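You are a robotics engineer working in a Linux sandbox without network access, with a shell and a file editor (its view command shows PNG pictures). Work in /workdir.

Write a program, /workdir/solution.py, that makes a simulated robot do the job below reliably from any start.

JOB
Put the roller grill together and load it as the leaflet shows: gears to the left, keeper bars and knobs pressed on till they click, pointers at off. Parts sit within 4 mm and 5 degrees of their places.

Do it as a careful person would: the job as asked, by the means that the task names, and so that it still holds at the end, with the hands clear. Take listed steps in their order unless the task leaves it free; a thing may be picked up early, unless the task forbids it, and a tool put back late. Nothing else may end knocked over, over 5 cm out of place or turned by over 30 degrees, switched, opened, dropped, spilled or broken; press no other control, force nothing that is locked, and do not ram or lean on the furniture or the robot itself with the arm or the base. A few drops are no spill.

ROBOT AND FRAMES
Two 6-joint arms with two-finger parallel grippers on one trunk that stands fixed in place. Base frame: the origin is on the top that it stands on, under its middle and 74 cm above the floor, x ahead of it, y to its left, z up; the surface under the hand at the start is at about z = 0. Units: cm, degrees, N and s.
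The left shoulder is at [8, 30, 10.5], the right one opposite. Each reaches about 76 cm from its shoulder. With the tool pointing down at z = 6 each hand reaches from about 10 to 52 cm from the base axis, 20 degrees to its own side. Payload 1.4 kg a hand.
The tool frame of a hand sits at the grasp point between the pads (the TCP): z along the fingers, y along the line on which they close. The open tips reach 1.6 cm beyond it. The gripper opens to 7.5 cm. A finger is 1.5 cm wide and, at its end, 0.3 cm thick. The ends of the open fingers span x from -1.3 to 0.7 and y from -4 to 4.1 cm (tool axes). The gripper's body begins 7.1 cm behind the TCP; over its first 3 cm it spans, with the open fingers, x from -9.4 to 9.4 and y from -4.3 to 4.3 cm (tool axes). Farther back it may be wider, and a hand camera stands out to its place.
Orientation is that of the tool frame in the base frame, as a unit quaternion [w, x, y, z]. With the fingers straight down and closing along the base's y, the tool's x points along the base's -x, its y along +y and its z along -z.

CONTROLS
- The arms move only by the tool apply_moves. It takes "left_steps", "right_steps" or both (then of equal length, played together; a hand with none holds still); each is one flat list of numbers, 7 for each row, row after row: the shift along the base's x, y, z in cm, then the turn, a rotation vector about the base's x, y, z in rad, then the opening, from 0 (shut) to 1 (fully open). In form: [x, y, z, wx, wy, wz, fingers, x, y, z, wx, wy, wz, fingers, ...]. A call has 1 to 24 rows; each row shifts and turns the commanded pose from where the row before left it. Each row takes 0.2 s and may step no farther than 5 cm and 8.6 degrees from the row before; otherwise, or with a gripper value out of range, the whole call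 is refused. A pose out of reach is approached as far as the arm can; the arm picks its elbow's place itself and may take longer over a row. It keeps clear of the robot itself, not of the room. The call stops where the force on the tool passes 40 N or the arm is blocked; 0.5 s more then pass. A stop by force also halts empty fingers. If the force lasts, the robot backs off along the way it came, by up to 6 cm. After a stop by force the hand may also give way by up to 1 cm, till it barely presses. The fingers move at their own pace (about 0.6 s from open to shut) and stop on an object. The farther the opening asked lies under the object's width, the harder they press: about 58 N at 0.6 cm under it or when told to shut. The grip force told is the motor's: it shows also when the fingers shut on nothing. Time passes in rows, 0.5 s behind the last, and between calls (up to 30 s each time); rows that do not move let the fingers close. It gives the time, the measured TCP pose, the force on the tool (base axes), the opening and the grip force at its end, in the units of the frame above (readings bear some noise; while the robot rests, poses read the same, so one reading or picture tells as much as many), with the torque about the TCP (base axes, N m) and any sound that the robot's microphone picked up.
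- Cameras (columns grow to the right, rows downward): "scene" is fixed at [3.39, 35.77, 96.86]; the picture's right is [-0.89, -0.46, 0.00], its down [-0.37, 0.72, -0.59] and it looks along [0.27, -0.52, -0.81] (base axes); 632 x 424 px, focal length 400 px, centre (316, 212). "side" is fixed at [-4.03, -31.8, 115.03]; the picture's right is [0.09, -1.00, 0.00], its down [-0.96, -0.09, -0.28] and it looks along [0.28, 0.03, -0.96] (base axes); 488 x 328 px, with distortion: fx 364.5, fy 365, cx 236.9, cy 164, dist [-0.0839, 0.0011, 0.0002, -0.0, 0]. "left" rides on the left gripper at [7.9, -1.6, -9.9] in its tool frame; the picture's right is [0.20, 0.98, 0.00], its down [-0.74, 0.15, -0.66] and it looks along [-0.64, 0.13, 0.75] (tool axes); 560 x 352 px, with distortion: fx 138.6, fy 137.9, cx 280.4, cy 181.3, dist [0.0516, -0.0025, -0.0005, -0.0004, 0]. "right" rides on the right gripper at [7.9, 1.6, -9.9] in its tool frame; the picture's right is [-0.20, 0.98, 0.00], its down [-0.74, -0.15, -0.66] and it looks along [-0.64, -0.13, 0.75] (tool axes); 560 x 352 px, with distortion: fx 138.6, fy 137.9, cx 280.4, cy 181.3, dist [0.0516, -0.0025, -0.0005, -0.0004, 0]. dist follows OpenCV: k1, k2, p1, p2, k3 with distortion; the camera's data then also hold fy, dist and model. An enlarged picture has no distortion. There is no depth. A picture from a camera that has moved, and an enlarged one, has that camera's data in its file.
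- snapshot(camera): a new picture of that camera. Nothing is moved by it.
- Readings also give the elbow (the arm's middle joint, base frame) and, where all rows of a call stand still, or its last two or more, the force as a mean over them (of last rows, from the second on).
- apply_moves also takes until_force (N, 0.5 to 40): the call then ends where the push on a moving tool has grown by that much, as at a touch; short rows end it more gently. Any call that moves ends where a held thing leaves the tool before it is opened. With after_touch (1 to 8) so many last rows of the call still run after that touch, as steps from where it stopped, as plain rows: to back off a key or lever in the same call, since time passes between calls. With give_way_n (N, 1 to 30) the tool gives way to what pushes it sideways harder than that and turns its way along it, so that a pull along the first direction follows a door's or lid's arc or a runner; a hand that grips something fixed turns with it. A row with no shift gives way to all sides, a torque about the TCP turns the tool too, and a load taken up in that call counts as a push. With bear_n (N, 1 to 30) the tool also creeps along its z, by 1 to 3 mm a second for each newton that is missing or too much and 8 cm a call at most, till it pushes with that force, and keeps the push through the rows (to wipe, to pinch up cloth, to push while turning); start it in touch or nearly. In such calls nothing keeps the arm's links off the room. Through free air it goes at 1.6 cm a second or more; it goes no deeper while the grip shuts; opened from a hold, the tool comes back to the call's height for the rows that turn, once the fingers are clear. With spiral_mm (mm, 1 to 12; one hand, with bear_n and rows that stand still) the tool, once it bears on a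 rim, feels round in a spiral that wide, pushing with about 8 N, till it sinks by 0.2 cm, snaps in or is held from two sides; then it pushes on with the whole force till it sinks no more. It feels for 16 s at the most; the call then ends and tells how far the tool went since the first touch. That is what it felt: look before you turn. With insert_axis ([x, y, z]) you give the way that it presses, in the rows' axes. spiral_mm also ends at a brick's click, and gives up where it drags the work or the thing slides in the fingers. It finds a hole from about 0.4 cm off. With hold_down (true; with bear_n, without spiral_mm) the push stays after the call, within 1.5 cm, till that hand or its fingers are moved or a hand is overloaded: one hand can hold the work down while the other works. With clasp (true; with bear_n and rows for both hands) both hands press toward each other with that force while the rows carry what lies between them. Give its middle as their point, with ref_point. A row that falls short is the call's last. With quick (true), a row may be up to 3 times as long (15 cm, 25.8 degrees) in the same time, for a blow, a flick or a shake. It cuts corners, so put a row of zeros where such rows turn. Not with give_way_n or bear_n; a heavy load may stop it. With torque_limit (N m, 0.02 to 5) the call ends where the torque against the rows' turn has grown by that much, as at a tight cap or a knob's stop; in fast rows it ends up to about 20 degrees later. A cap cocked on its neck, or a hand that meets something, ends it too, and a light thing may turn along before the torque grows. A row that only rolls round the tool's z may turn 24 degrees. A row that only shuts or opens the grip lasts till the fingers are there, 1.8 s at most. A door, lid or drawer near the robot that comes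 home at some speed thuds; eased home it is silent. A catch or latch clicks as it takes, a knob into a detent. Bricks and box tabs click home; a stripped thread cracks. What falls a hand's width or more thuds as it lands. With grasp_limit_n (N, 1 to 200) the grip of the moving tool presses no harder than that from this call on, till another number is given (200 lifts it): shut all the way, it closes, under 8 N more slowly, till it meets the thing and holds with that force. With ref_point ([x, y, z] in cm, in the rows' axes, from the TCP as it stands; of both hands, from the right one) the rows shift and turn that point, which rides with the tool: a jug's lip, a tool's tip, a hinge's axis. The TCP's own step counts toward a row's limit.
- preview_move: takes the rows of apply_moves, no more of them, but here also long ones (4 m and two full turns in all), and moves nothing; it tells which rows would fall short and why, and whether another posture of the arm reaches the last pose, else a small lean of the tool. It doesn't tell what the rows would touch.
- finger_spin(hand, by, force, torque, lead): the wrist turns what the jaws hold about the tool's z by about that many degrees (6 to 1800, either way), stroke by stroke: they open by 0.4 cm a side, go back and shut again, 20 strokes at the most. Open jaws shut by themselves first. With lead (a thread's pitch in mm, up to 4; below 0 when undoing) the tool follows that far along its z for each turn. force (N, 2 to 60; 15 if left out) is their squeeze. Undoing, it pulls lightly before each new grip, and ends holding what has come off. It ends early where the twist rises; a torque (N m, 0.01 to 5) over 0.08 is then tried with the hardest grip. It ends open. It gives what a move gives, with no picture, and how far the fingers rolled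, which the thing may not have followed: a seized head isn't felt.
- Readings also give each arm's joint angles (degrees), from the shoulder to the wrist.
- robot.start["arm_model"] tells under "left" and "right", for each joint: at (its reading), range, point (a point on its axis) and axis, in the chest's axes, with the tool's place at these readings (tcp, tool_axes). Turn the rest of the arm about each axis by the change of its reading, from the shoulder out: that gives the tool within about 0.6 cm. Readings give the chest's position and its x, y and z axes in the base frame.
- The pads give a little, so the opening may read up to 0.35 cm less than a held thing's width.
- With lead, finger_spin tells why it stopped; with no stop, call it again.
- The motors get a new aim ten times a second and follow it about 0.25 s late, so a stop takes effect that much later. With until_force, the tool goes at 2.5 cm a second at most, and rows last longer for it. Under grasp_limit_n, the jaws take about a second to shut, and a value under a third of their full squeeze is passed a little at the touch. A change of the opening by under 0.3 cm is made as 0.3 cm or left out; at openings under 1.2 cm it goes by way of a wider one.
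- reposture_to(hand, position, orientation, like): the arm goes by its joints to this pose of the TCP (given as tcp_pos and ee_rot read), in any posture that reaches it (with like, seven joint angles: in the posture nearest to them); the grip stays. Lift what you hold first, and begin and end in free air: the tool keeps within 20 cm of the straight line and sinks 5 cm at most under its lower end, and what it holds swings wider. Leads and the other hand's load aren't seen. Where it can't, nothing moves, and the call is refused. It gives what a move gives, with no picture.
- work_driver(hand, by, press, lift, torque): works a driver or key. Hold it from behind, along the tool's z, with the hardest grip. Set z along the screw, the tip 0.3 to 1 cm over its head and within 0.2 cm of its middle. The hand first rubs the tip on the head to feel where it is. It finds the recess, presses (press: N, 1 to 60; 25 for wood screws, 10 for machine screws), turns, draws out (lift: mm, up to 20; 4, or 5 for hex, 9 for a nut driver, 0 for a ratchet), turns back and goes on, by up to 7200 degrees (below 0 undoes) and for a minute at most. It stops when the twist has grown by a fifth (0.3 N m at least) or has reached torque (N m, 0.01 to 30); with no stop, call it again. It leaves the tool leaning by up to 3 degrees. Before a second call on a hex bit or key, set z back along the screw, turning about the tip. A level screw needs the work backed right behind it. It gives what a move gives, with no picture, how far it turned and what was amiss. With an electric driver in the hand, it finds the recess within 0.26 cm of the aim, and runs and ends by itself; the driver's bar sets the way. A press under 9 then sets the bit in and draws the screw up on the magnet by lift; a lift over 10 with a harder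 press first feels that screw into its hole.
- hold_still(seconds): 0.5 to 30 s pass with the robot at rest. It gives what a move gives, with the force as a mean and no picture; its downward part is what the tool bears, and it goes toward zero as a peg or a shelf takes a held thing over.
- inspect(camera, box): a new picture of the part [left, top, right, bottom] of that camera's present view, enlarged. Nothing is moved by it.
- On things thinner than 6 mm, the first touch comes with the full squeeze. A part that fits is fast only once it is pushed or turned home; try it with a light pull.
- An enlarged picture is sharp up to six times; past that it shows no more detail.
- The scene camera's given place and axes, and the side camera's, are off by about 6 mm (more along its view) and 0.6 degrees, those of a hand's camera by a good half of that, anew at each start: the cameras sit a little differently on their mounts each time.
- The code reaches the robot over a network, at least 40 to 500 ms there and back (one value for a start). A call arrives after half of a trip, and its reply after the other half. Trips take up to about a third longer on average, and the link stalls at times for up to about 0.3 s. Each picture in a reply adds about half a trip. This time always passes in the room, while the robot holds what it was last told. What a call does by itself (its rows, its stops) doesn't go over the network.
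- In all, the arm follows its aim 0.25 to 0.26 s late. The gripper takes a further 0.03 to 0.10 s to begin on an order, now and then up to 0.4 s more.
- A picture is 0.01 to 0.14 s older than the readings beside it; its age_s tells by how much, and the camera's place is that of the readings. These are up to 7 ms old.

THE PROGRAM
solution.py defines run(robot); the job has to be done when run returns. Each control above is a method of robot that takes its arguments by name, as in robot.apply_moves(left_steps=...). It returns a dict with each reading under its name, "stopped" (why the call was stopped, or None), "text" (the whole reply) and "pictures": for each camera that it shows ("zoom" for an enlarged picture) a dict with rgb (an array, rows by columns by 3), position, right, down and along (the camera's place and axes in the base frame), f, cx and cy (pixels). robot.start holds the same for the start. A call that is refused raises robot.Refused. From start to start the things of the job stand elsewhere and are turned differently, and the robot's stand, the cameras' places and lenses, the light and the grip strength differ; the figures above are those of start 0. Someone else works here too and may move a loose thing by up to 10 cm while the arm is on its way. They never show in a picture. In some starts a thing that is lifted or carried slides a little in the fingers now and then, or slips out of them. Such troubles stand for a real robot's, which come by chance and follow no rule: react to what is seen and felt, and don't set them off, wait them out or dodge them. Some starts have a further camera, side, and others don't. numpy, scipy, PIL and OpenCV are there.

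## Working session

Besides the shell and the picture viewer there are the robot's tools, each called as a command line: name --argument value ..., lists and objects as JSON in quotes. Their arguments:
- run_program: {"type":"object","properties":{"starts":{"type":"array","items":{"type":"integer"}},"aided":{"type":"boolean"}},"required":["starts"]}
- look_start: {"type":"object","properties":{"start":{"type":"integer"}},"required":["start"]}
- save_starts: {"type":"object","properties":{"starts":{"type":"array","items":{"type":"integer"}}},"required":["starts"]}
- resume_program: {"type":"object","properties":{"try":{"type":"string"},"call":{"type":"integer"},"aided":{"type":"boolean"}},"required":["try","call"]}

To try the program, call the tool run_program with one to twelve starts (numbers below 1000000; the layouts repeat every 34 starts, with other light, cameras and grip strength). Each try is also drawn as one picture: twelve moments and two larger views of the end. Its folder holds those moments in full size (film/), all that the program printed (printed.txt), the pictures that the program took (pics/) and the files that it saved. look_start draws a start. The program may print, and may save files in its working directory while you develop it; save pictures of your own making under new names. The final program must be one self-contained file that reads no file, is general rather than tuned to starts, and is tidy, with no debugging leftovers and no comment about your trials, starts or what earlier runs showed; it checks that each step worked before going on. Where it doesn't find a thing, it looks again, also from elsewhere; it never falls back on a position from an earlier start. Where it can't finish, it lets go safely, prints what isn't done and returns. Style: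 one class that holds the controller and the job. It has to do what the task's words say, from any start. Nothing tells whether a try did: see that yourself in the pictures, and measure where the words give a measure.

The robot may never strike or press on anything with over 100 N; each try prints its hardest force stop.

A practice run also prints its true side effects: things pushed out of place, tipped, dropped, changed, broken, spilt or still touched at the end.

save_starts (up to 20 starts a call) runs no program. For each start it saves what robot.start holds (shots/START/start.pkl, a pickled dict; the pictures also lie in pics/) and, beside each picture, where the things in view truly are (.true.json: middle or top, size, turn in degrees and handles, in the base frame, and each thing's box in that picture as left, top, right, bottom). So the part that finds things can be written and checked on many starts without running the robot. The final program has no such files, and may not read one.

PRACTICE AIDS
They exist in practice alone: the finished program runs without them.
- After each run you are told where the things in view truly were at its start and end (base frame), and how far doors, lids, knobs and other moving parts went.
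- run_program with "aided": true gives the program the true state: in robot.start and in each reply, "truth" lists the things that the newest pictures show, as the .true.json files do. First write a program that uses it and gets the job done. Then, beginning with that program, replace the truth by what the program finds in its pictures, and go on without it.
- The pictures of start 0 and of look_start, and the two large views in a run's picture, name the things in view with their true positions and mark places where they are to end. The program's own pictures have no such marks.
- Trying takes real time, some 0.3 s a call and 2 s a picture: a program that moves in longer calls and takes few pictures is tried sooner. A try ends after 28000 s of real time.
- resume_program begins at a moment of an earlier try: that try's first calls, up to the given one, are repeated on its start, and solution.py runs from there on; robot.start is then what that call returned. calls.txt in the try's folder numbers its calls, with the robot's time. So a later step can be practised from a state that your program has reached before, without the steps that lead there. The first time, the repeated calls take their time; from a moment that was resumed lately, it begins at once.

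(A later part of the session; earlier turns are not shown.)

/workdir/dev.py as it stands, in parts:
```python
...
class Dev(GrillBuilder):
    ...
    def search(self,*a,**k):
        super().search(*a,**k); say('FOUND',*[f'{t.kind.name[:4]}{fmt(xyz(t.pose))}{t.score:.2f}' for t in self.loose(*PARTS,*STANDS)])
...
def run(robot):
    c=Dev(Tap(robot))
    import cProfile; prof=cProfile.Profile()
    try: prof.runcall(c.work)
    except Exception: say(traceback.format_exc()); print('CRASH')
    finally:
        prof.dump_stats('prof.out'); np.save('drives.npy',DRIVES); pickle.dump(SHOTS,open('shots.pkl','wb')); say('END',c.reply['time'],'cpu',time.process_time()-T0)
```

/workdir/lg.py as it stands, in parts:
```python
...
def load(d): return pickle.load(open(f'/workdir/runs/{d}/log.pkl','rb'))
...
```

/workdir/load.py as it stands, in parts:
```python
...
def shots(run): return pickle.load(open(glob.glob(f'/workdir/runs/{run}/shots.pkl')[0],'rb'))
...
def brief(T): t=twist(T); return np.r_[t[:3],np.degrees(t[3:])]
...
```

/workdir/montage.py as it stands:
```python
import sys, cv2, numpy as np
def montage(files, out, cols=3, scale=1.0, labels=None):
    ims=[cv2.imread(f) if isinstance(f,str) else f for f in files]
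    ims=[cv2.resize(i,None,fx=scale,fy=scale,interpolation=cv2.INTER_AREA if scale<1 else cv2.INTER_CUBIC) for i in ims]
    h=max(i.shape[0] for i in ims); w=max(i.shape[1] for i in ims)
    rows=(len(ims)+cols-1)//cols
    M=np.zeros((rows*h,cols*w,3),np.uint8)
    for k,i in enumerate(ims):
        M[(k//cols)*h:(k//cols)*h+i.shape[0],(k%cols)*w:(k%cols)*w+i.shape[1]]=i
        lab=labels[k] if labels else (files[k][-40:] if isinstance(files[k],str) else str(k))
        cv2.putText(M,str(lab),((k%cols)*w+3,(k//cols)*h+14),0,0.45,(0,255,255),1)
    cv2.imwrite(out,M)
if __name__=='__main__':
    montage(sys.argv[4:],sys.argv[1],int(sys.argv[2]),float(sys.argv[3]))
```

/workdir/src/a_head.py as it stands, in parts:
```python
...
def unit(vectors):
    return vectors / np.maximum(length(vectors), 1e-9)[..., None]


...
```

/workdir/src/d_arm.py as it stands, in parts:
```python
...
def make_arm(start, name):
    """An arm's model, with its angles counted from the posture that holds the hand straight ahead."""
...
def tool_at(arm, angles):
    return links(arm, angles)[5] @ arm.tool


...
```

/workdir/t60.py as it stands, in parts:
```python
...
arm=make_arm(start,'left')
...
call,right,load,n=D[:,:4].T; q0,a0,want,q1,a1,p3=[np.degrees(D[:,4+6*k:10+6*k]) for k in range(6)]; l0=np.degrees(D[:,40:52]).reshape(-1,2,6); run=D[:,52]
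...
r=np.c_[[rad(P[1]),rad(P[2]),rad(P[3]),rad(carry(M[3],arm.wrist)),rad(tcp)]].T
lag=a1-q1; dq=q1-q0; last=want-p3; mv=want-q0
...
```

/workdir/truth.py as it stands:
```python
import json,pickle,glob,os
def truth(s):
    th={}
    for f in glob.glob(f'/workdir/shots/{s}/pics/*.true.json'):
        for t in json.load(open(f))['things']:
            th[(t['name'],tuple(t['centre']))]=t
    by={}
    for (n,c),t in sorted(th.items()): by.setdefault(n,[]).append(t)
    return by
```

```bash
cd /workdir && cat > t61.py <<'E'
__name__='x'; exec(open('/workdir/t60.py').read())
way=np.sign(last)*(np.abs(mv)>0.07); moved=(way*dq>0.15)&(way*mv>0)
ok=moved&(np.abs(lag)<4.5).all(1)[:,None]
pitch=np.radians(q1[:,1]+q1[:,2]+q1[:,3])
for j in range(6):
  for name,F in (('const',np.ones((len(D),1))),('tcp',np.c_[np.ones(len(D)),r[:,4]]),('wrist',np.c_[np.ones(len(D)),r[:,3]]),('all',np.c_[np.ones(len(D)),r[:,1],r[:,2]-r[:,1],r[:,3]-r[:,2],r[:,4]-r[:,3],load]),('all+big',np.c_[np.ones(len(D)),r[:,1],r[:,2]-r[:,1],r[:,3]-r[:,2],r[:,4]-r[:,3],load,np.tanh(np.abs(mv[:,j])/1.5)])):
    s=ok[:,j]; A=np.c_[F*way[:,j:j+1],F][s]; c=np.linalg.lstsq(A,lag[s,j],rcond=None)[0]; e=lag[s,j]-A@c
    if j in(1,2,3) or name in('const','all+big'): print(j+1,name,s.sum(),f'{e.std():.3f} mad {np.median(np.abs(e))*1.48:.3f}',np.array2string(c,precision=3))
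  cur=np.where(way[:,j]>0,l0[:,1,j],l0[:,0,j]); e=(lag[:,j]-cur)[s]; print('   current',f'{e.std():.3f} mad {np.median(np.abs(e))*1.48:.3f}')
E
python t61.py
```

```text
(4881, 53)
1 const 2208 0.270 mad 0.216 [0.399 0.018]
1 all+big 2208 0.264 mad 0.212 [ 0.219  0.001  0.004  0.01  -0.005 -0.01   0.128  0.004 -0.001 -0.001  0.01   0.002 -0.001  0.015]
   current 0.247 mad 0.198
2 const 3855 0.589 mad 0.583 [ 1.369 -0.319]
2 tcp 3855 0.449 mad 0.452 [ 0.086  0.036  0.135 -0.013]
2 wrist 3855 0.407 mad 0.388 [ 0.015  0.04   0.132 -0.015]
2 all 3855 0.379 mad 0.334 [ 0.057  0.041  0.038  0.008  0.002  0.105  0.121 -0.012 -0.011 -0.003  0.001 -0.258]
2 all+big 3855 0.379 mad 0.339 [-0.004  0.041  0.038  0.006  0.002  0.118  0.065  0.119 -0.012 -0.011 -0.003  0.001 -0.255  0.009]
   current 0.423 mad 0.336
3 const 2585 0.536 mad 0.402 [ 1.079 -0.17 ]
3 tcp 2585 0.534 mad 0.408 [ 1.099 -0.    -0.335  0.005]
3 wrist 2585 0.533 mad 0.409 [ 1.061  0.001 -0.329  0.005]
3 all 2585 0.529 mad 0.386 [ 1.066  0.     0.001 -0.007 -0.003  0.09  -0.275  0.01   0.002  0.011 -0.007 -0.099]
3 all+big 2585 0.527 mad 0.391 [ 0.733 -0.     0.001 -0.006 -0.003  0.097  0.35  -0.29   0.01   0.002  0.012 -0.007 -0.096  0.017]
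   current 0.496 mad 0.377
4 const 3783 0.480 mad 0.420 [ 1.301 -0.157]
4 tcp 3783 0.478 mad 0.414 [ 1.223  0.002 -0.045 -0.003]
4 wrist 3783 0.478 mad 0.410 [ 1.216  0.002 -0.042 -0.003]
4 all 3783 0.465 mad 0.394 [ 1.265  0.005 -0.002  0.024 -0.011  0.014 -0.061 -0.004  0.004 -0.015 -0.002 -0.222]
4 all+big 3783 0.458 mad 0.382 [ 1.026  0.007 -0.001  0.021 -0.012  0.074  0.243 -0.038 -0.005  0.004 -0.016 -0.001 -0.238 -0.029]
   current 0.407 mad 0.317
5 const 3360 0.361 mad 0.291 [ 1.059 -0.031]
5 all+big 3360 0.349 mad 0.283 [ 0.855  0.003  0.003 -0.048  0.011  0.052  0.282 -0.061  0.001  0.002 -0.005  0.007 -0.023 -0.017]
   current 0.275 mad 0.204
6 const 3006 0.334 mad 0.305 [0.876 0.018]
6 all+big 3006 0.315 mad 0.286 [ 0.719  0.001 -0.    -0.02   0.003  0.022  0.297  0.003 -0.     0.    -0.014  0.007 -0.004  0.025]
   current 0.286 mad 0.227
```

```bash
cd /workdir && cat > t62.py <<'E'
__name__='x'; exec(open('/workdir/t60.py').read())
way=np.sign(last)*(np.abs(mv)>0.07); moved=(way*dq>0.15)&(way*mv>0)
ok=moved&(np.abs(lag)<4.5).all(1)[:,None]
F0=np.array([0.4,1.3,1.05,1.3,1.05,0.88]); C0=np.array([0,-0.3,-0.17,-0.16,0,0])
big=np.abs(mv).max(1)>8
def sim(gs,go,relax,post,step):
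    shape=np.ones((len(D),6))
    if post: shape[:,1]=(0.2+0.04*r[:,2])/1.3
    shape=shape*(1+step*(np.tanh(np.abs(mv)/1.5)-0.5))
    E=np.zeros((len(D),6)); st={}
    for i in range(len(D)):
        L=st.setdefault((run[i],right[i]),np.array([C0-F0,C0+F0]))
        if big[i]: L+=relax*(np.array([C0-F0,C0+F0])-L)
        k=(way[i]>0).astype(int); J=np.arange(6)
        seen=way[i]*np.clip(way[i]*lag[i]/shape[i],-0.5*F0,3*F0)
        E[i]=lag[i]-L[k,J]*shape[i]; e=(seen-L[k,J])*(way[i]!=0)
        L[k,J]+=gs*e; L[1-k,J]+=go*e
    s=ok&~big[:,None]; far=(r[:,4]>45)[:,None]
    return np.sqrt((E**2*s).sum(0)/s.sum(0)),np.sqrt((E**2*s*far).sum(0)/(s*far).sum(0))
for a in [(0.8,0,0,0,0),(0.8,0,0,1,0),(0.5,0,0,1,0),(0.3,0,0,1,0),(0.5,0.15,0,1,0),(0.5,-0.15,0,1,0),(0.5,0,0.3,1,0),(0.5,0,0,1,0.2),(0.5,0.15,0.3,1,0.2),(0.6,0.3,0.3,1,0.2)]:
    print(a,*sim(*a))
E
python t62.py
```

```text
(4881, 53)
(0.8, 0, 0, 0, 0) [0.17 0.39 0.47 0.38 0.2  0.21] [0.14 0.42 0.7  0.45 0.21 0.2 ]
(0.8, 0, 0, 1, 0) [0.17 0.37 0.47 0.38 0.2  0.21] [0.14 0.42 0.7  0.45 0.21 0.2 ]
(0.5, 0, 0, 1, 0) [0.17 0.34 0.44 0.37 0.2  0.2 ] [0.14 0.37 0.66 0.42 0.21 0.19]
(0.3, 0, 0, 1, 0) [0.18 0.34 0.44 0.38 0.22 0.21] [0.14 0.36 0.66 0.42 0.22 0.18]
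(0.5, 0.15, 0, 1, 0) [0.17 0.33 0.43 0.36 0.2  0.2 ] [0.13 0.36 0.65 0.42 0.21 0.19]
(0.5, -0.15, 0, 1, 0) [0.18 0.35 0.46 0.38 0.22 0.21] [0.14 0.39 0.69 0.44 0.22 0.19]
(0.5, 0, 0.3, 1, 0) [0.17 0.32 0.44 0.35 0.19 0.21] [0.15 0.37 0.68 0.42 0.2  0.19]
(0.5, 0, 0, 1, 0.2) [0.16 0.34 0.44 0.35 0.19 0.18] [0.12 0.37 0.66 0.41 0.2  0.17]
(0.5, 0.15, 0.3, 1, 0.2) [0.16 0.3  0.41 0.33 0.18 0.19] [0.13 0.35 0.64 0.4  0.19 0.18]
(0.6, 0.3, 0.3, 1, 0.2) [0.15 0.31 0.41 0.34 0.18 0.19] [0.12 0.36 0.62 0.41 0.19 0.18]
```

```bash
cd /workdir && cat > t63.py <<'E'
__name__='x'; exec(open('/workdir/t60.py').read())
big=np.abs(mv).max(1)>8
Tw=tool_at(arm,np.radians(want)); d=T[:,:3,3]-Tw[:,:3,3]; u=unit((tcp-arm.points[0])*(1,1,0))
e=np.c_[(d*u).sum(1),(d*np.cross(Z,u)).sum(1),d[:,2]]
for lo,hi in((-60,-45),(-45,-35),(-35,-20),(-20,0),(0,30),(30,90)):
  for nm,t in(('fine',n==2),('slide',(n>2)&~big)):
    s=(q1[:,2]>lo)&(q1[:,2]<=hi)&t
    print(lo,hi,nm,s.sum(),'rad/lat/z rms',np.sqrt((e[s]**2).mean(0)),'mean',e[s].mean(0),'joint rms',np.sqrt(((q1-want)[s]**2).mean(0)))
s=(q1[:,2]<-30)&(n>2)&~big
print(np.corrcoef((q1-want)[s][:,1:4].T))
i=np.flatnonzero((run==run[0]+0)&s)[:0]
for k in np.flatnonzero(s)[40:60]: print(int(run[k]),int(call[k]),int(n[k]),'q3',q1[k,2].round(),'mv',mv[k,1:4],'last',last[k,1:4],'dq',dq[k,1:4],'lag',lag[k,1:4],'lag0',(a0-q0)[k,1:4])
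E
python t63.py
```

```text
(4881, 53)
-60 -45 fine 38 rad/lat/z rms [0.22 0.08 0.33] mean [-0.01  0.01 -0.04] joint rms [0.06 0.37 0.52 0.6  0.18 0.16]
-60 -45 slide 18 rad/lat/z rms [0.35 0.14 0.49] mean [-0.03  0.03 -0.24] joint rms [0.12 0.61 1.09 0.95 0.18 0.2 ]
-45 -35 fine 210 rad/lat/z rms [0.18 0.07 0.36] mean [-0.02 -0.   -0.07] joint rms [0.07 0.35 0.43 0.44 0.16 0.16]
-45 -35 slide 57 rad/lat/z rms [0.26 0.12 0.43] mean [-0.07 -0.02 -0.07] joint rms [0.15 0.52 0.75 0.66 0.24 0.2 ]
-35 -20 fine 665 rad/lat/z rms [0.13 0.08 0.26] mean [-0.02  0.   -0.07] joint rms [0.06 0.3  0.29 0.31 0.18 0.15]
-35 -20 slide 119 rad/lat/z rms [0.2  0.12 0.39] mean [-0.06  0.   -0.12] joint rms [0.15 0.47 0.5  0.47 0.19 0.19]
-20 0 fine 614 rad/lat/z rms [0.12 0.06 0.19] mean [-0.02 -0.   -0.05] joint rms [0.07 0.27 0.3  0.3  0.17 0.15]
-20 0 slide 156 rad/lat/z rms [0.17 0.1  0.26] mean [-0.06 -0.02 -0.07] joint rms [0.14 0.37 0.46 0.41 0.19 0.17]
0 30 fine 571 rad/lat/z rms [0.09 0.06 0.15] mean [-0.01 -0.   -0.03] joint rms [0.09 0.27 0.22 0.23 0.18 0.17]
0 30 slide 258 rad/lat/z rms [0.14 0.1  0.25] mean [-0.04  0.01 -0.05] joint rms [0.17 0.37 0.32 0.34 0.2  0.19]
30 90 fine 119 rad/lat/z rms [0.13 0.05 0.09] mean [-0.05 -0.01 -0.01] joint rms [0.12 0.26 0.14 0.33 0.14 0.15]
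30 90 slide 122 rad/lat/z rms [0.12 0.07 0.14] mean [-0.04 -0.    0.02] joint rms [0.19 0.24 0.31 0.47 0.15 0.26]
[[ 1.   -0.5   0.48]
 [-0.5   1.   -0.53]
 [ 0.48 -0.53  1.  ]]
3 822 11 q3 -45.0 mv [ 6.28 -3.64  2.9 ] last [ 0.55 -0.39  0.28] dq [ 5.8 -3.6  2.9] lag [ 2.29 -2.43  1.3 ] lag0 [ 1.94 -2.51  1.41]
3 827 3 q3 -40.0 mv [-1.84  4.83 -3.46] last [-1.34  3.55 -2.55] dq [-1.   5.1 -3.5] lag [-1.54  0.38 -1.33] lag0 [ 2.44 -2.13  1.67]
4 272 11 q3 -36.0 mv [ 5.73  0.08 -0.23] last [ 0.51 -0.09  0.02] dq [ 5.8  0.  -0.5] lag [ 0.75 -0.99 -1.42] lag0 [ 0.87 -0.96 -1.82]
4 275 3 q3 -33.0 mv [-1.52  3.72 -3.03] last [-1.12  2.75 -2.25] dq [-0.3  3.6 -2.7] lag [-2.53  1.23 -1.8 ] lag0 [ 0.62 -0.69  0.78]
4 392 10 q3 -33.0 mv [ 3.76  2.03 -1.43] last [ 0.41  0.12 -0.1 ] dq [ 3.2  2.9 -1.8] lag [ 1.6   0.15 -1.16] lag0 [ 1.01 -1.28  0.99]
4 497 12 q3 -39.0 mv [ 4.12  2.01 -1.38] last [ 0.32  0.05 -0.06] dq [ 3.7  3.  -1.9] lag [ 2.08 -0.04 -0.75] lag0 [ 1.78 -1.63  1.39]
4 500 5 q3 -33.0 mv [-1.36  6.42 -6.98] last [-0.39  2.08 -2.35] dq [-0.4  5.4 -6.2] lag [-2.19  1.18 -1.78] lag0 [ 1.97 -0.04 -1.04]
4 559 9 q3 -44.0 mv [ 5.91 -2.32  1.5 ] last [ 0.75 -0.38  0.22] dq [ 6.1 -2.3  1. ] lag [ 1.87 -2.62  1.98] lag0 [ 2.15 -2.8   1.59]
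4 564 8 q3 -50.0 mv [-1.45 -5.68  3.97] last [-0.67  0.    0.  ] dq [-1.3 -4.6  2.5] lag [-1.45 -2.08  2.67] lag0 [-1.36 -1.32 -0.7 ]
4 579 10 q3 -43.0 mv [ 6.52 -2.59  1.99] last [ 0.68 -0.35  0.23] dq [ 6.3 -2.7  2. ] lag [ 1.57 -1.6   1.43] lag0 [ 1.36 -1.66  1.47]
4 589 10 q3 -49.0 mv [-3.9  -4.47  3.34] last [-0.61  0.    0.  ] dq [-3.1 -5.4  2.4] lag [-1.92 -0.7   2.27] lag0 [ 1.25 -1.   -1.8 ]
5 168 7 q3 -36.0 mv [-0.15 -7.69  7.84] last [ 0.09 -1.66  1.57] dq [ 0.  -6.9  8.1] lag [ 1.26 -1.64  0.68] lag0 [1.1  0.43 0.64]
5 209 7 q3 -37.0 mv [-0.25 -7.51  7.76] last [ 0.07 -1.62  1.55] dq [-0.1 -8.5  9.1] lag [-2.23 -0.71 -0.02] lag0 [-2.07  1.16 -1.42]
5 267 9 q3 -46.0 mv [ 3.83  0.39 -1.29] last [ 0.51 -0.07 -0.1 ] dq [ 4.4  1.8 -1.1] lag [ 1.28 -0.92 -1.08] lag0 [ 1.96 -2.87 -0.93]
5 285 4 q3 -34.0 mv [-2.73  7.12 -6.07] last [-1.27  3.38 -2.95] dq [-2.6  7.5 -6.2] lag [-2.5   0.37 -1.36] lag0 [ 1.45 -0.98  0.86]
5 308 9 q3 -41.0 mv [ 4.75 -1.46  0.08] last [ 0.6  -0.26  0.05] dq [ 4.5 -1.6  0.3] lag [ 1.73 -2.31  0.89] lag0 [ 1.48 -2.56 -1.52]
5 312 3 q3 -36.0 mv [-2.05  5.35 -4.23] last [-1.49  3.92 -3.12] dq [-1.3  5.4 -3.8] lag [-2.54  0.68 -1.85] lag0 [-1.8  -1.41  0.29]
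5 472 10 q3 -38.0 mv [ 4.85 -0.47 -0.27] last [ 0.51 -0.13  0.01] dq [ 5.  -0.4 -0.6] lag [ 1.76 -1.9  -0.76] lag0 [-1.08  0.16 -1.16]
5 479 3 q3 -35.0 mv [-2.05  4.45 -3.43] last [-1.52  3.29 -2.55] dq [-1.4  4.2 -3.1] lag [-1.86  0.54 -1.16] lag0 [ 1.71 -0.9   1.18]
5 491 3 q3 -30.0 mv [-1.85  4.45 -3.74] last [-1.37  3.3  -2.79] dq [-2.1  4.  -3.4] lag [-1.57  0.94 -1.16] lag0 [-1.86 -0.26  1.25]
```

```bash
cd /workdir && cat > t64.py <<'E'
__name__='x'; exec(open('/workdir/t60.py').read())
lag0=a0-q0
for j in range(6):
  s=(n==2)&(np.abs(mv[:,j])<0.07)
  out=f'J{j+1} still n={s.sum()}'
  for lo,hi in((-9,-1.5),(-1.5,-0.8),(-0.8,-0.3),(-0.3,0.3),(0.3,0.8),(0.8,1.5),(1.5,9)):
    t=s&(lag0[:,j]>lo)&(lag0[:,j]<=hi)
    out+=f' | {t.sum():4d} {dq[t,j].mean():5.2f}±{dq[t,j].std():.2f}' if t.sum()>3 else ' |        -       '
  print(out)
s=(n==2)&(q1[:,2]<-20); j=2
A=np.c_[np.ones(len(D)),lag0[:,2],mv[:,1],mv[:,3],(a1-a0)[:,1],(a1-a0)[:,3]]
c=np.linalg.lstsq(A[s],dq[s,2],rcond=None)[0]; print(c,dq[s,2].std(),(dq[s,2]-A[s]@c).std())
# consecutive fine steps
idx=np.zeros(len(D),int)
for i in range(1,len(D)): idx[i]=(idx[i-1]+1)*(n[i]==2)
for k in range(1,7):
    t=(idx==k)&(q1[:,2]<-20); print(k,t.sum(),'J3 along lag',(dq[t,2]*np.sign(lag0[t,2])).mean().round(2),dq[t,2].std().round(2),'lag',np.abs(lag0[t,2]).mean().round(2))
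E
python t64.py
```

```text
(4881, 53)
J1 still n=2147 |        -        |   22 -0.05±0.10 |  493 -0.03±0.07 |  932 -0.00±0.06 |  675  0.03±0.07 |   25  0.03±0.10 |        -       
J2 still n=262 |  107 -0.11±0.13 |   30 -0.08±0.15 |        -        |   10  0.06±0.10 |   34  0.05±0.08 |   59  0.15±0.16 |   22  0.16±0.23
J3 still n=2142 |   60 -0.24±0.29 |  143 -0.09±0.20 |  101 -0.01±0.16 |  437  0.03±0.18 |  690  0.10±0.20 |  569  0.20±0.25 |  142  0.32±0.41
J4 still n=419 |  138 -0.30±0.25 |  152 -0.18±0.19 |   22 -0.06±0.20 |    7 -0.00±0.18 |   30  0.12±0.14 |   59  0.12±0.16 |   11  0.25±0.30
J5 still n=542 |   49 -0.09±0.12 |  159 -0.10±0.12 |   59 -0.05±0.09 |   31  0.03±0.12 |   47  0.07±0.11 |  170  0.09±0.11 |   27  0.12±0.13
J6 still n=723 |        -        |  136 -0.11±0.12 |  181 -0.06±0.10 |   23 -0.03±0.12 |  209  0.06±0.10 |  170  0.08±0.11 |        -       
[ 0.04  0.02 -0.4  -0.71  0.06  0.1 ] 0.6798168810051332 0.4644683061640114
1 210 J3 along lag 0.27 1.18 lag 1.18
2 163 J3 along lag 0.11 0.25 lag 0.84
3 131 J3 along lag 0.01 0.45 lag 0.75
4 98 J3 along lag 0.05 0.22 lag 0.63
5 69 J3 along lag 0.02 0.45 lag 0.59
6 59 J3 along lag -0.04 0.37 lag 0.57
```

```bash
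cd /workdir && ls runs/043_start371 && grep -n "^ *103[6-9]\b" runs/043_start371/calls.txt | cut -c1-400; cat > t65.py <<'E'
exec(open('/workdir/load.py').read())
for run,calls,ids in(('043_start371',(1035,1037,1059,1061,1062,1063,1064,1065),(220,221,225,226,227)),('043_start369',(763,765,766,795,796,797,798,799,802),(171,172,176,177,178))):
  D=np.load(f'/workdir/runs/{run}/drives.npy'); S=shots(run)
  off=S[ids[0]]['offsets']; start=pickle.load(open(glob.glob('/workdir/shots/*/start.pkl')[0],'rb')); arm=make_arm(start,'left')
  sh=S[ids[0]]['hand'][:3,3]-tool_at(arm,S[ids[0]]['angles'])[:3,3]
  print(run,'raw->mine',S[ids[0]]['hand'][:3,3]-tool_at(arm,S[ids[0]]['readings'])[:3,3])
  for d in D:
    if d[0] in calls: q=d[22:28]; print(int(d[0]),int(d[3]),'q',np.degrees(q).round(1),'lag',np.degrees(d[28:34]-q).round(1),'tcp',tool_at(arm,q+off)[:3,3]+sh)
  for i in ids: print(' v',i,[(round(float(f['score']),2),brief(f['pose']).round(1).tolist()) for f in S[i]['fits'][-3:]][-3 if i in ids[1::2] else -1:])
E
python t65.py
```

```text
calls.txt
drives.npy
film
film.png
log.txt
pics
printed.txt
prof.out
shots.pkl
solution.py
1036:1036 2148.4 s inspect
1037:1037 2151.0 s apply_moves
1038:1038 2152.6 s apply_moves
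1039:1039 2153.6 s reposture_to
043_start371 raw->mine [0.26 0.57 0.52]
1035 8 q [ 29.2  58.2 -48.7  43.  -23.2  25.9] lag [ 0.7  2.3 -2.7  2.1 -1.4  1.4] tcp [61.62 56.06  5.78]
1037 6 q [ 28.2  56.  -39.8  34.2 -19.5  21. ] lag [ 0.1 -2.1  0.4 -1.2  0.8 -0.8] tcp [61.93 55.83  3.89]
1059 10 q [ 29.9  55.5 -42.5  37.7 -22.4  14. ] lag [ 0.2  2.  -1.6  1.5 -1.   1. ] tcp [61.25 56.06  5.65]
1061 5 q [ 30.1  58.5 -45.4  39.1 -25.2  17.8] lag [ 0.4  2.1 -1.6  1.3 -1.3  1.1] tcp [61.58 55.9   4.32]
1062 2 q [ 30.2  60.6 -45.6  36.5 -26.4  18.1] lag [ 0.3  2.1 -1.4 -1.2 -1.3  0.8] tcp [62.27 56.08  2.89]
1063 2 q [ 30.2  61.3 -46.7  37.4 -26.9  17.7] lag [ 0.3  1.6 -0.3  0.9 -1.2 -0.9] tcp [62.29 55.9   2.73]
1064 2 q [ 30.2  61.6 -47.   38.2 -27.1  18.2] lag [ 0.3  1.3  0.   0.7 -1.   0.9] tcp [62.12 55.78  2.47]
1065 2 q [ 30.2  61.4 -46.9  38.2 -26.6  18.2] lag [ 0.3 -2.1 -0.1  0.7  1.  -1. ] tcp [62.07 55.91  2.57]
 v 220 [(0.75, [63.4, 55.9, 1.6, -0.1, 0.1, 174.8])]
 v 221 [(0.68, [63.1, 55.9, 1.3, 0.5, -0.0, 176.3]), (0.68, [62.9, 55.9, 1.3, 1.5, -0.9, 179.7]), (0.68, [62.9, 55.9, 1.3, 0.7, -0.6, 179.9])]
 v 225 [(0.77, [63.1, 55.8, 1.1, 0.1, 0.6, 176.6])]
 v 226 [(0.69, [62.8, 55.9, 1.4, -0.3, -0.3, 174.7]), (0.71, [62.7, 55.9, 1.5, -0.9, -0.4, 172.6]), (0.71, [62.7, 55.9, 1.5, -0.3, -0.0, 172.3])]
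 v 227 [(0.71, [63.0, 55.8, 5.1, -0.2, -1.2, 170.9])]
043_start369 raw->mine [-0.29  0.69 -1.19]
763 2 q [ -5.5  42.5 -23.6  36.5   0.1   1.3] lag [ 0.3 -2.2  0.1 -1.7  1.1 -0.7] tcp [60.38 25.55  4.27]
765 2 q [ -5.5  44.7 -23.2  35.1   1.    0.4] lag [ 0.3  1.4 -0.3 -1.3  1.1 -0.7] tcp [60.49 25.74  2.25]
766 2 q [ -5.5  44.3 -23.4  34.7   1.4   0.1] lag [ 0.3 -2.5 -0.1 -1.1  0.7 -0.4] tcp [60.8  25.81  2.79]
795 2 q [ -6.1  57.7 -52.2  58.7   7.  -12.7] lag [ 0.5  2.1 -0.5 -0.8  0.9  0.5] tcp [61.22 25.85  3.7 ]
796 2 q [ -6.1  58.7 -52.3  58.5   6.7 -13. ] lag [ 0.5  1.4 -0.4 -0.9 -0.9 -1. ] tcp [61.21 25.74  2.85]
797 2 q [ -6.1  58.4 -52.5  58.4   7.  -13.3] lag [ 0.5 -1.3 -0.2 -0.8  0.9 -0.8] tcp [61.37 25.79  3.24]
798 5 q [ -5.8  57.1 -46.2  54.3   6.  -12.7] lag [ 0.5 -2.1  2.5 -3.9 -0.6  0.4] tcp [60.86 25.88  1.47]
799 2 q [ -5.8  57.  -45.3  53.6   6.2 -12.8] lag [ 0.5  1.7  1.6 -4.   0.8 -0.9] tcp [60.81 25.93  1.15]
802 2 q [ -5.8  56.1 -44.1  51.4   6.2 -12.9] lag [ 0.5 -1.3  0.4  1.   0.7 -0.7] tcp [61.38 25.88  1.54]
 v 171 [(0.71, [61.8, 25.4, 0.3, 0.1, 0.2, -21.3])]
 v 172 [(0.42, [61.5, 25.7, 0.7, 0.3, -0.3, -24.3]), (0.73, [61.4, 25.7, 0.1, 0.0, 4.8, -21.6]), (0.71, [61.4, 25.7, 0.1, -0.1, 1.4, -19.8])]
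 v 176 [(0.73, [61.7, 25.8, 0.5, -0.1, 0.1, -24.1])]
 v 177 [(0.7, [61.8, 25.9, 0.4, -0.3, 0.6, -20.7])]
 v 178 [(0.72, [61.5, 26.0, 3.8, -0.0, 0.1, -20.8])]
```

```bash
cd /workdir && cat > t66.py <<'E'
import re,glob,sys
for f in sorted(sum([glob.glob(f'/workdir/runs/{r}_*/log.txt') for r in sys.argv[1:]],[])):
    L=open(f).read().split('\n'); kind=None; out=[]
    for i,l in enumerate(L):
        if 'PLAN' in l: kind=l.split()[2]
        if re.search(r'bear 8 ',l):
            j=i
            while 'steer' not in L[j]: j-=1
            m=re.search(r'steer \S+ \[([^\]]*)\]',L[j]); e=[float(x) for x in m.group(1).split()]
            k=i; fs=0; snap=False
            while 'bear 0' not in L[k] and k<len(L)-1:
                m=re.search(r'bear (\d+)',L[k]); fs=int(m.group(1)) if m else fs; snap|='snap' in L[k]; k+=1
            snap|='snap' in L[i-1]
            if e[2]>0.35 or not snap: out.append(f'{kind}{L[i].split()[0]} xy{(e[0]**2+e[1]**2)**.5:.2f} z{e[2]:.2f} F{fs} {"ok" if snap else "NO"}')
    if out: print(f.split('/')[-2],'; '.join(out))
E
python t66.py 030 031 038 040 043
```

```text
030_start3 keeper[533] xy0.04 z0.77 F13 ok
030_start7 keeper[671] xy0.18 z0.85 F27 NO; knob[791] xy0.19 z0.85 F8 ok
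031_start19 knob[604] xy0.28 z0.90 F27 NO
031_start20 keeper[369] xy0.07 z0.50 F13 ok
031_start22 keeper[435] xy0.01 z0.60 F18 ok
038_start27 keeper[505] xy0.18 z0.58 F27 NO
038_start29 keeper[462] xy0.33 z0.80 F18 NO
040_start49 keeper[421] xy0.02 z0.55 F13 ok
040_start61 knob[709] xy0.04 z0.36 F18 ok
043_start367 knob[595] xy0.02 z0.42 F13 ok
043_start369 knob[632] xy0.17 z0.88 F27 NO
043_start371 knob[1112] xy0.12 z0.37 F13 ok
```

```bash
cd /workdir && cat ed.py && cat mock.py && cat x11.py && cat mk.sh
```

```text
import os
def path(f): return '/workdir/'+f if os.path.exists('/workdir/'+f) else f'/workdir/src/{f}.py'
def sub(f,a,b):
    f=path(f); s=open(f).read(); assert s.count(a)==1,(f,s.count(a),a); open(f,'w').write(s.replace(a,b))
def cut(f,a,b,new):
    """replace from marker a up to (not including) marker b"""
    f=path(f); s=open(f).read(); i=s.index(a); j=s.index(b,i+1) if b else len(s); open(f,'w').write(s[:i]+new+s[j:])
import os; os.environ["OMP_NUM_THREADS"]=os.environ["OPENBLAS_NUM_THREADS"]="1"
import pickle,glob,time,sys
exec(''.join(open(_f).read() for _f in sorted(glob.glob('/workdir/src/[a-y]_*.py'))))
from truth import truth
np.set_printoptions(precision=1,suppress=True,linewidth=190)
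NAMES={'roller grill':GRILL,'drip pan':PAN,'steel roller':ROLLER,'keeper bar':KEEPER,'dial knob':KNOB,'bratwurst':BRATWURST,'roller rest':REST,'sausage board':BOARD}
LEAF=pickle.load(open('/workdir/leaf.pkl','rb'))
def true_pose(t):
    c=np.array(t['centre'],float)
    if t['name']=='roller grill': c[2]=0
    if t['name'] in('roller rest','sausage board'): c[2]=0.33
    return pose(c,Z*np.radians(t['yaw']))
class Mock(GrillBuilder):
    def __init__(s,n):
        super().__init__(Record(start=pickle.load(open(f'/workdir/shots/{n}/start.pkl','rb'))))
        tr=truth(n); s.unseen=[]
        s.things=[make_thing(NAMES[k],true_pose(t)) for k,v in tr.items() for t in v if k in NAMES]
        s.grill=[t for t in s.things if t.kind is GRILL][0]
        for stand,part,h in((BOARD,BRATWURST,2),(REST,ROLLER,2.5)):
            up=[t.pose for t in s.loose(part) if t.pose[2,3]>h]
            if not s.loose(stand) and up: s.things.append(make_thing(stand,pose(np.mean([p[:3,3] for p in up],0)*(1,1,0)+0.33*Z,heading(up[0])*Z)))
        x,y,a=LEAF[n]; s.things.append(make_thing(LEAFLET,pose((x,y,0),Z*np.radians(a))@spins(X,-30*DEGREE))); s.table=block((-6,74),(y-50,y+50),(-50,50))
        for arm in s.arms: s.jump(arm,arm.parked)
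    def jump(s,arm,q): arm.angles=q; arm.hand=tool_at(arm,q)
if __name__=='__main__':
  for n in map(int,sys.argv[1:]) if sys.argv[1:] else range(34):
    c=Mock(n); out=[]; t0=time.time()
    for kind in PARTS:
        o=kind.name[:2]+':'
        for seat in kind.seats:
            for hop in range(4):
                loose=c.loose(kind)
                if not loose: o+=' ?'; break
                try: p=c.plan(loose,seat)
                except Setback: o+=' FAIL'+str([t.pose[:2,3].round() for t in loose][0]); break
                o+=f' {p.arm.name[0].upper()}{p.totals.min():.0f}'
                if p.spot is not None: p.thing.pose=p.spot; o+='>'; continue
                p.thing.pose=c.grill.pose@seat; p.thing.seat=seat; break
        out.append(o.replace('> ','>'))
    print(n,' | '.join(out),f'{time.time()-t0:.0f}s',flush=True)
class Inject(Dev):
    def __init__(s,r):
        super().__init__(r); s.rng=np.random.default_rng(int(abs(r.start['left_tcp_pos'][0])*100+abs(r.start['pictures']['scene']['position'][0])*1000))
        s.pending={k.name:int(s.rng.integers(len(k.seats))) for k in PARTS}; s.armed=False
    def travel(s,arm,goals):
        s.armed=bool(arm.load) and s.pending.get(arm.load.kind.name)==len(s.seated(arm.load.kind))
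        try: super().travel(arm,goals)
        finally: s.armed=False
    def drive(s,arm,path):
        if s.armed and len(path)>3 and s.rng.random()<0.9:
            s.armed=False; t=arm.load; del s.pending[t.kind.name]
            super().drive(arm,path[:s.rng.integers(2,max(3,int(0.6*len(path))))])
            say('INJECT',t.kind.name,brief(t.pose),'in grill frame',carry(inverse(s.grill.pose),t.pose[:3,3]))
            arm.load=None; s.set_fingers(arm,arm.width+1.2); s.send(arm,[arm.aim]*2); s.set_fingers(arm,0); arm.load=t; t.width=9; s.send(arm,[arm.aim])
        super().drive(arm,path)
    def install(s,kind,seat):
        try: super().install(kind,seat)
        except Setback as e:
            say('GIVEUP',kind.name,e); s.gone=getattr(s,'gone',[])+[kind.name]
            for arm in s.arms:
                if arm.load: raise
    def missing(s,kind): return max(super().missing(kind)-getattr(s,'gone',[]).count(kind.name),0)
Dev=Inject
#!/bin/bash
cat /workdir/src/[a-y]_*.py /workdir/dev.py /workdir/$1 > /workdir/solution.py; python -m py_compile /workdir/solution.py
```

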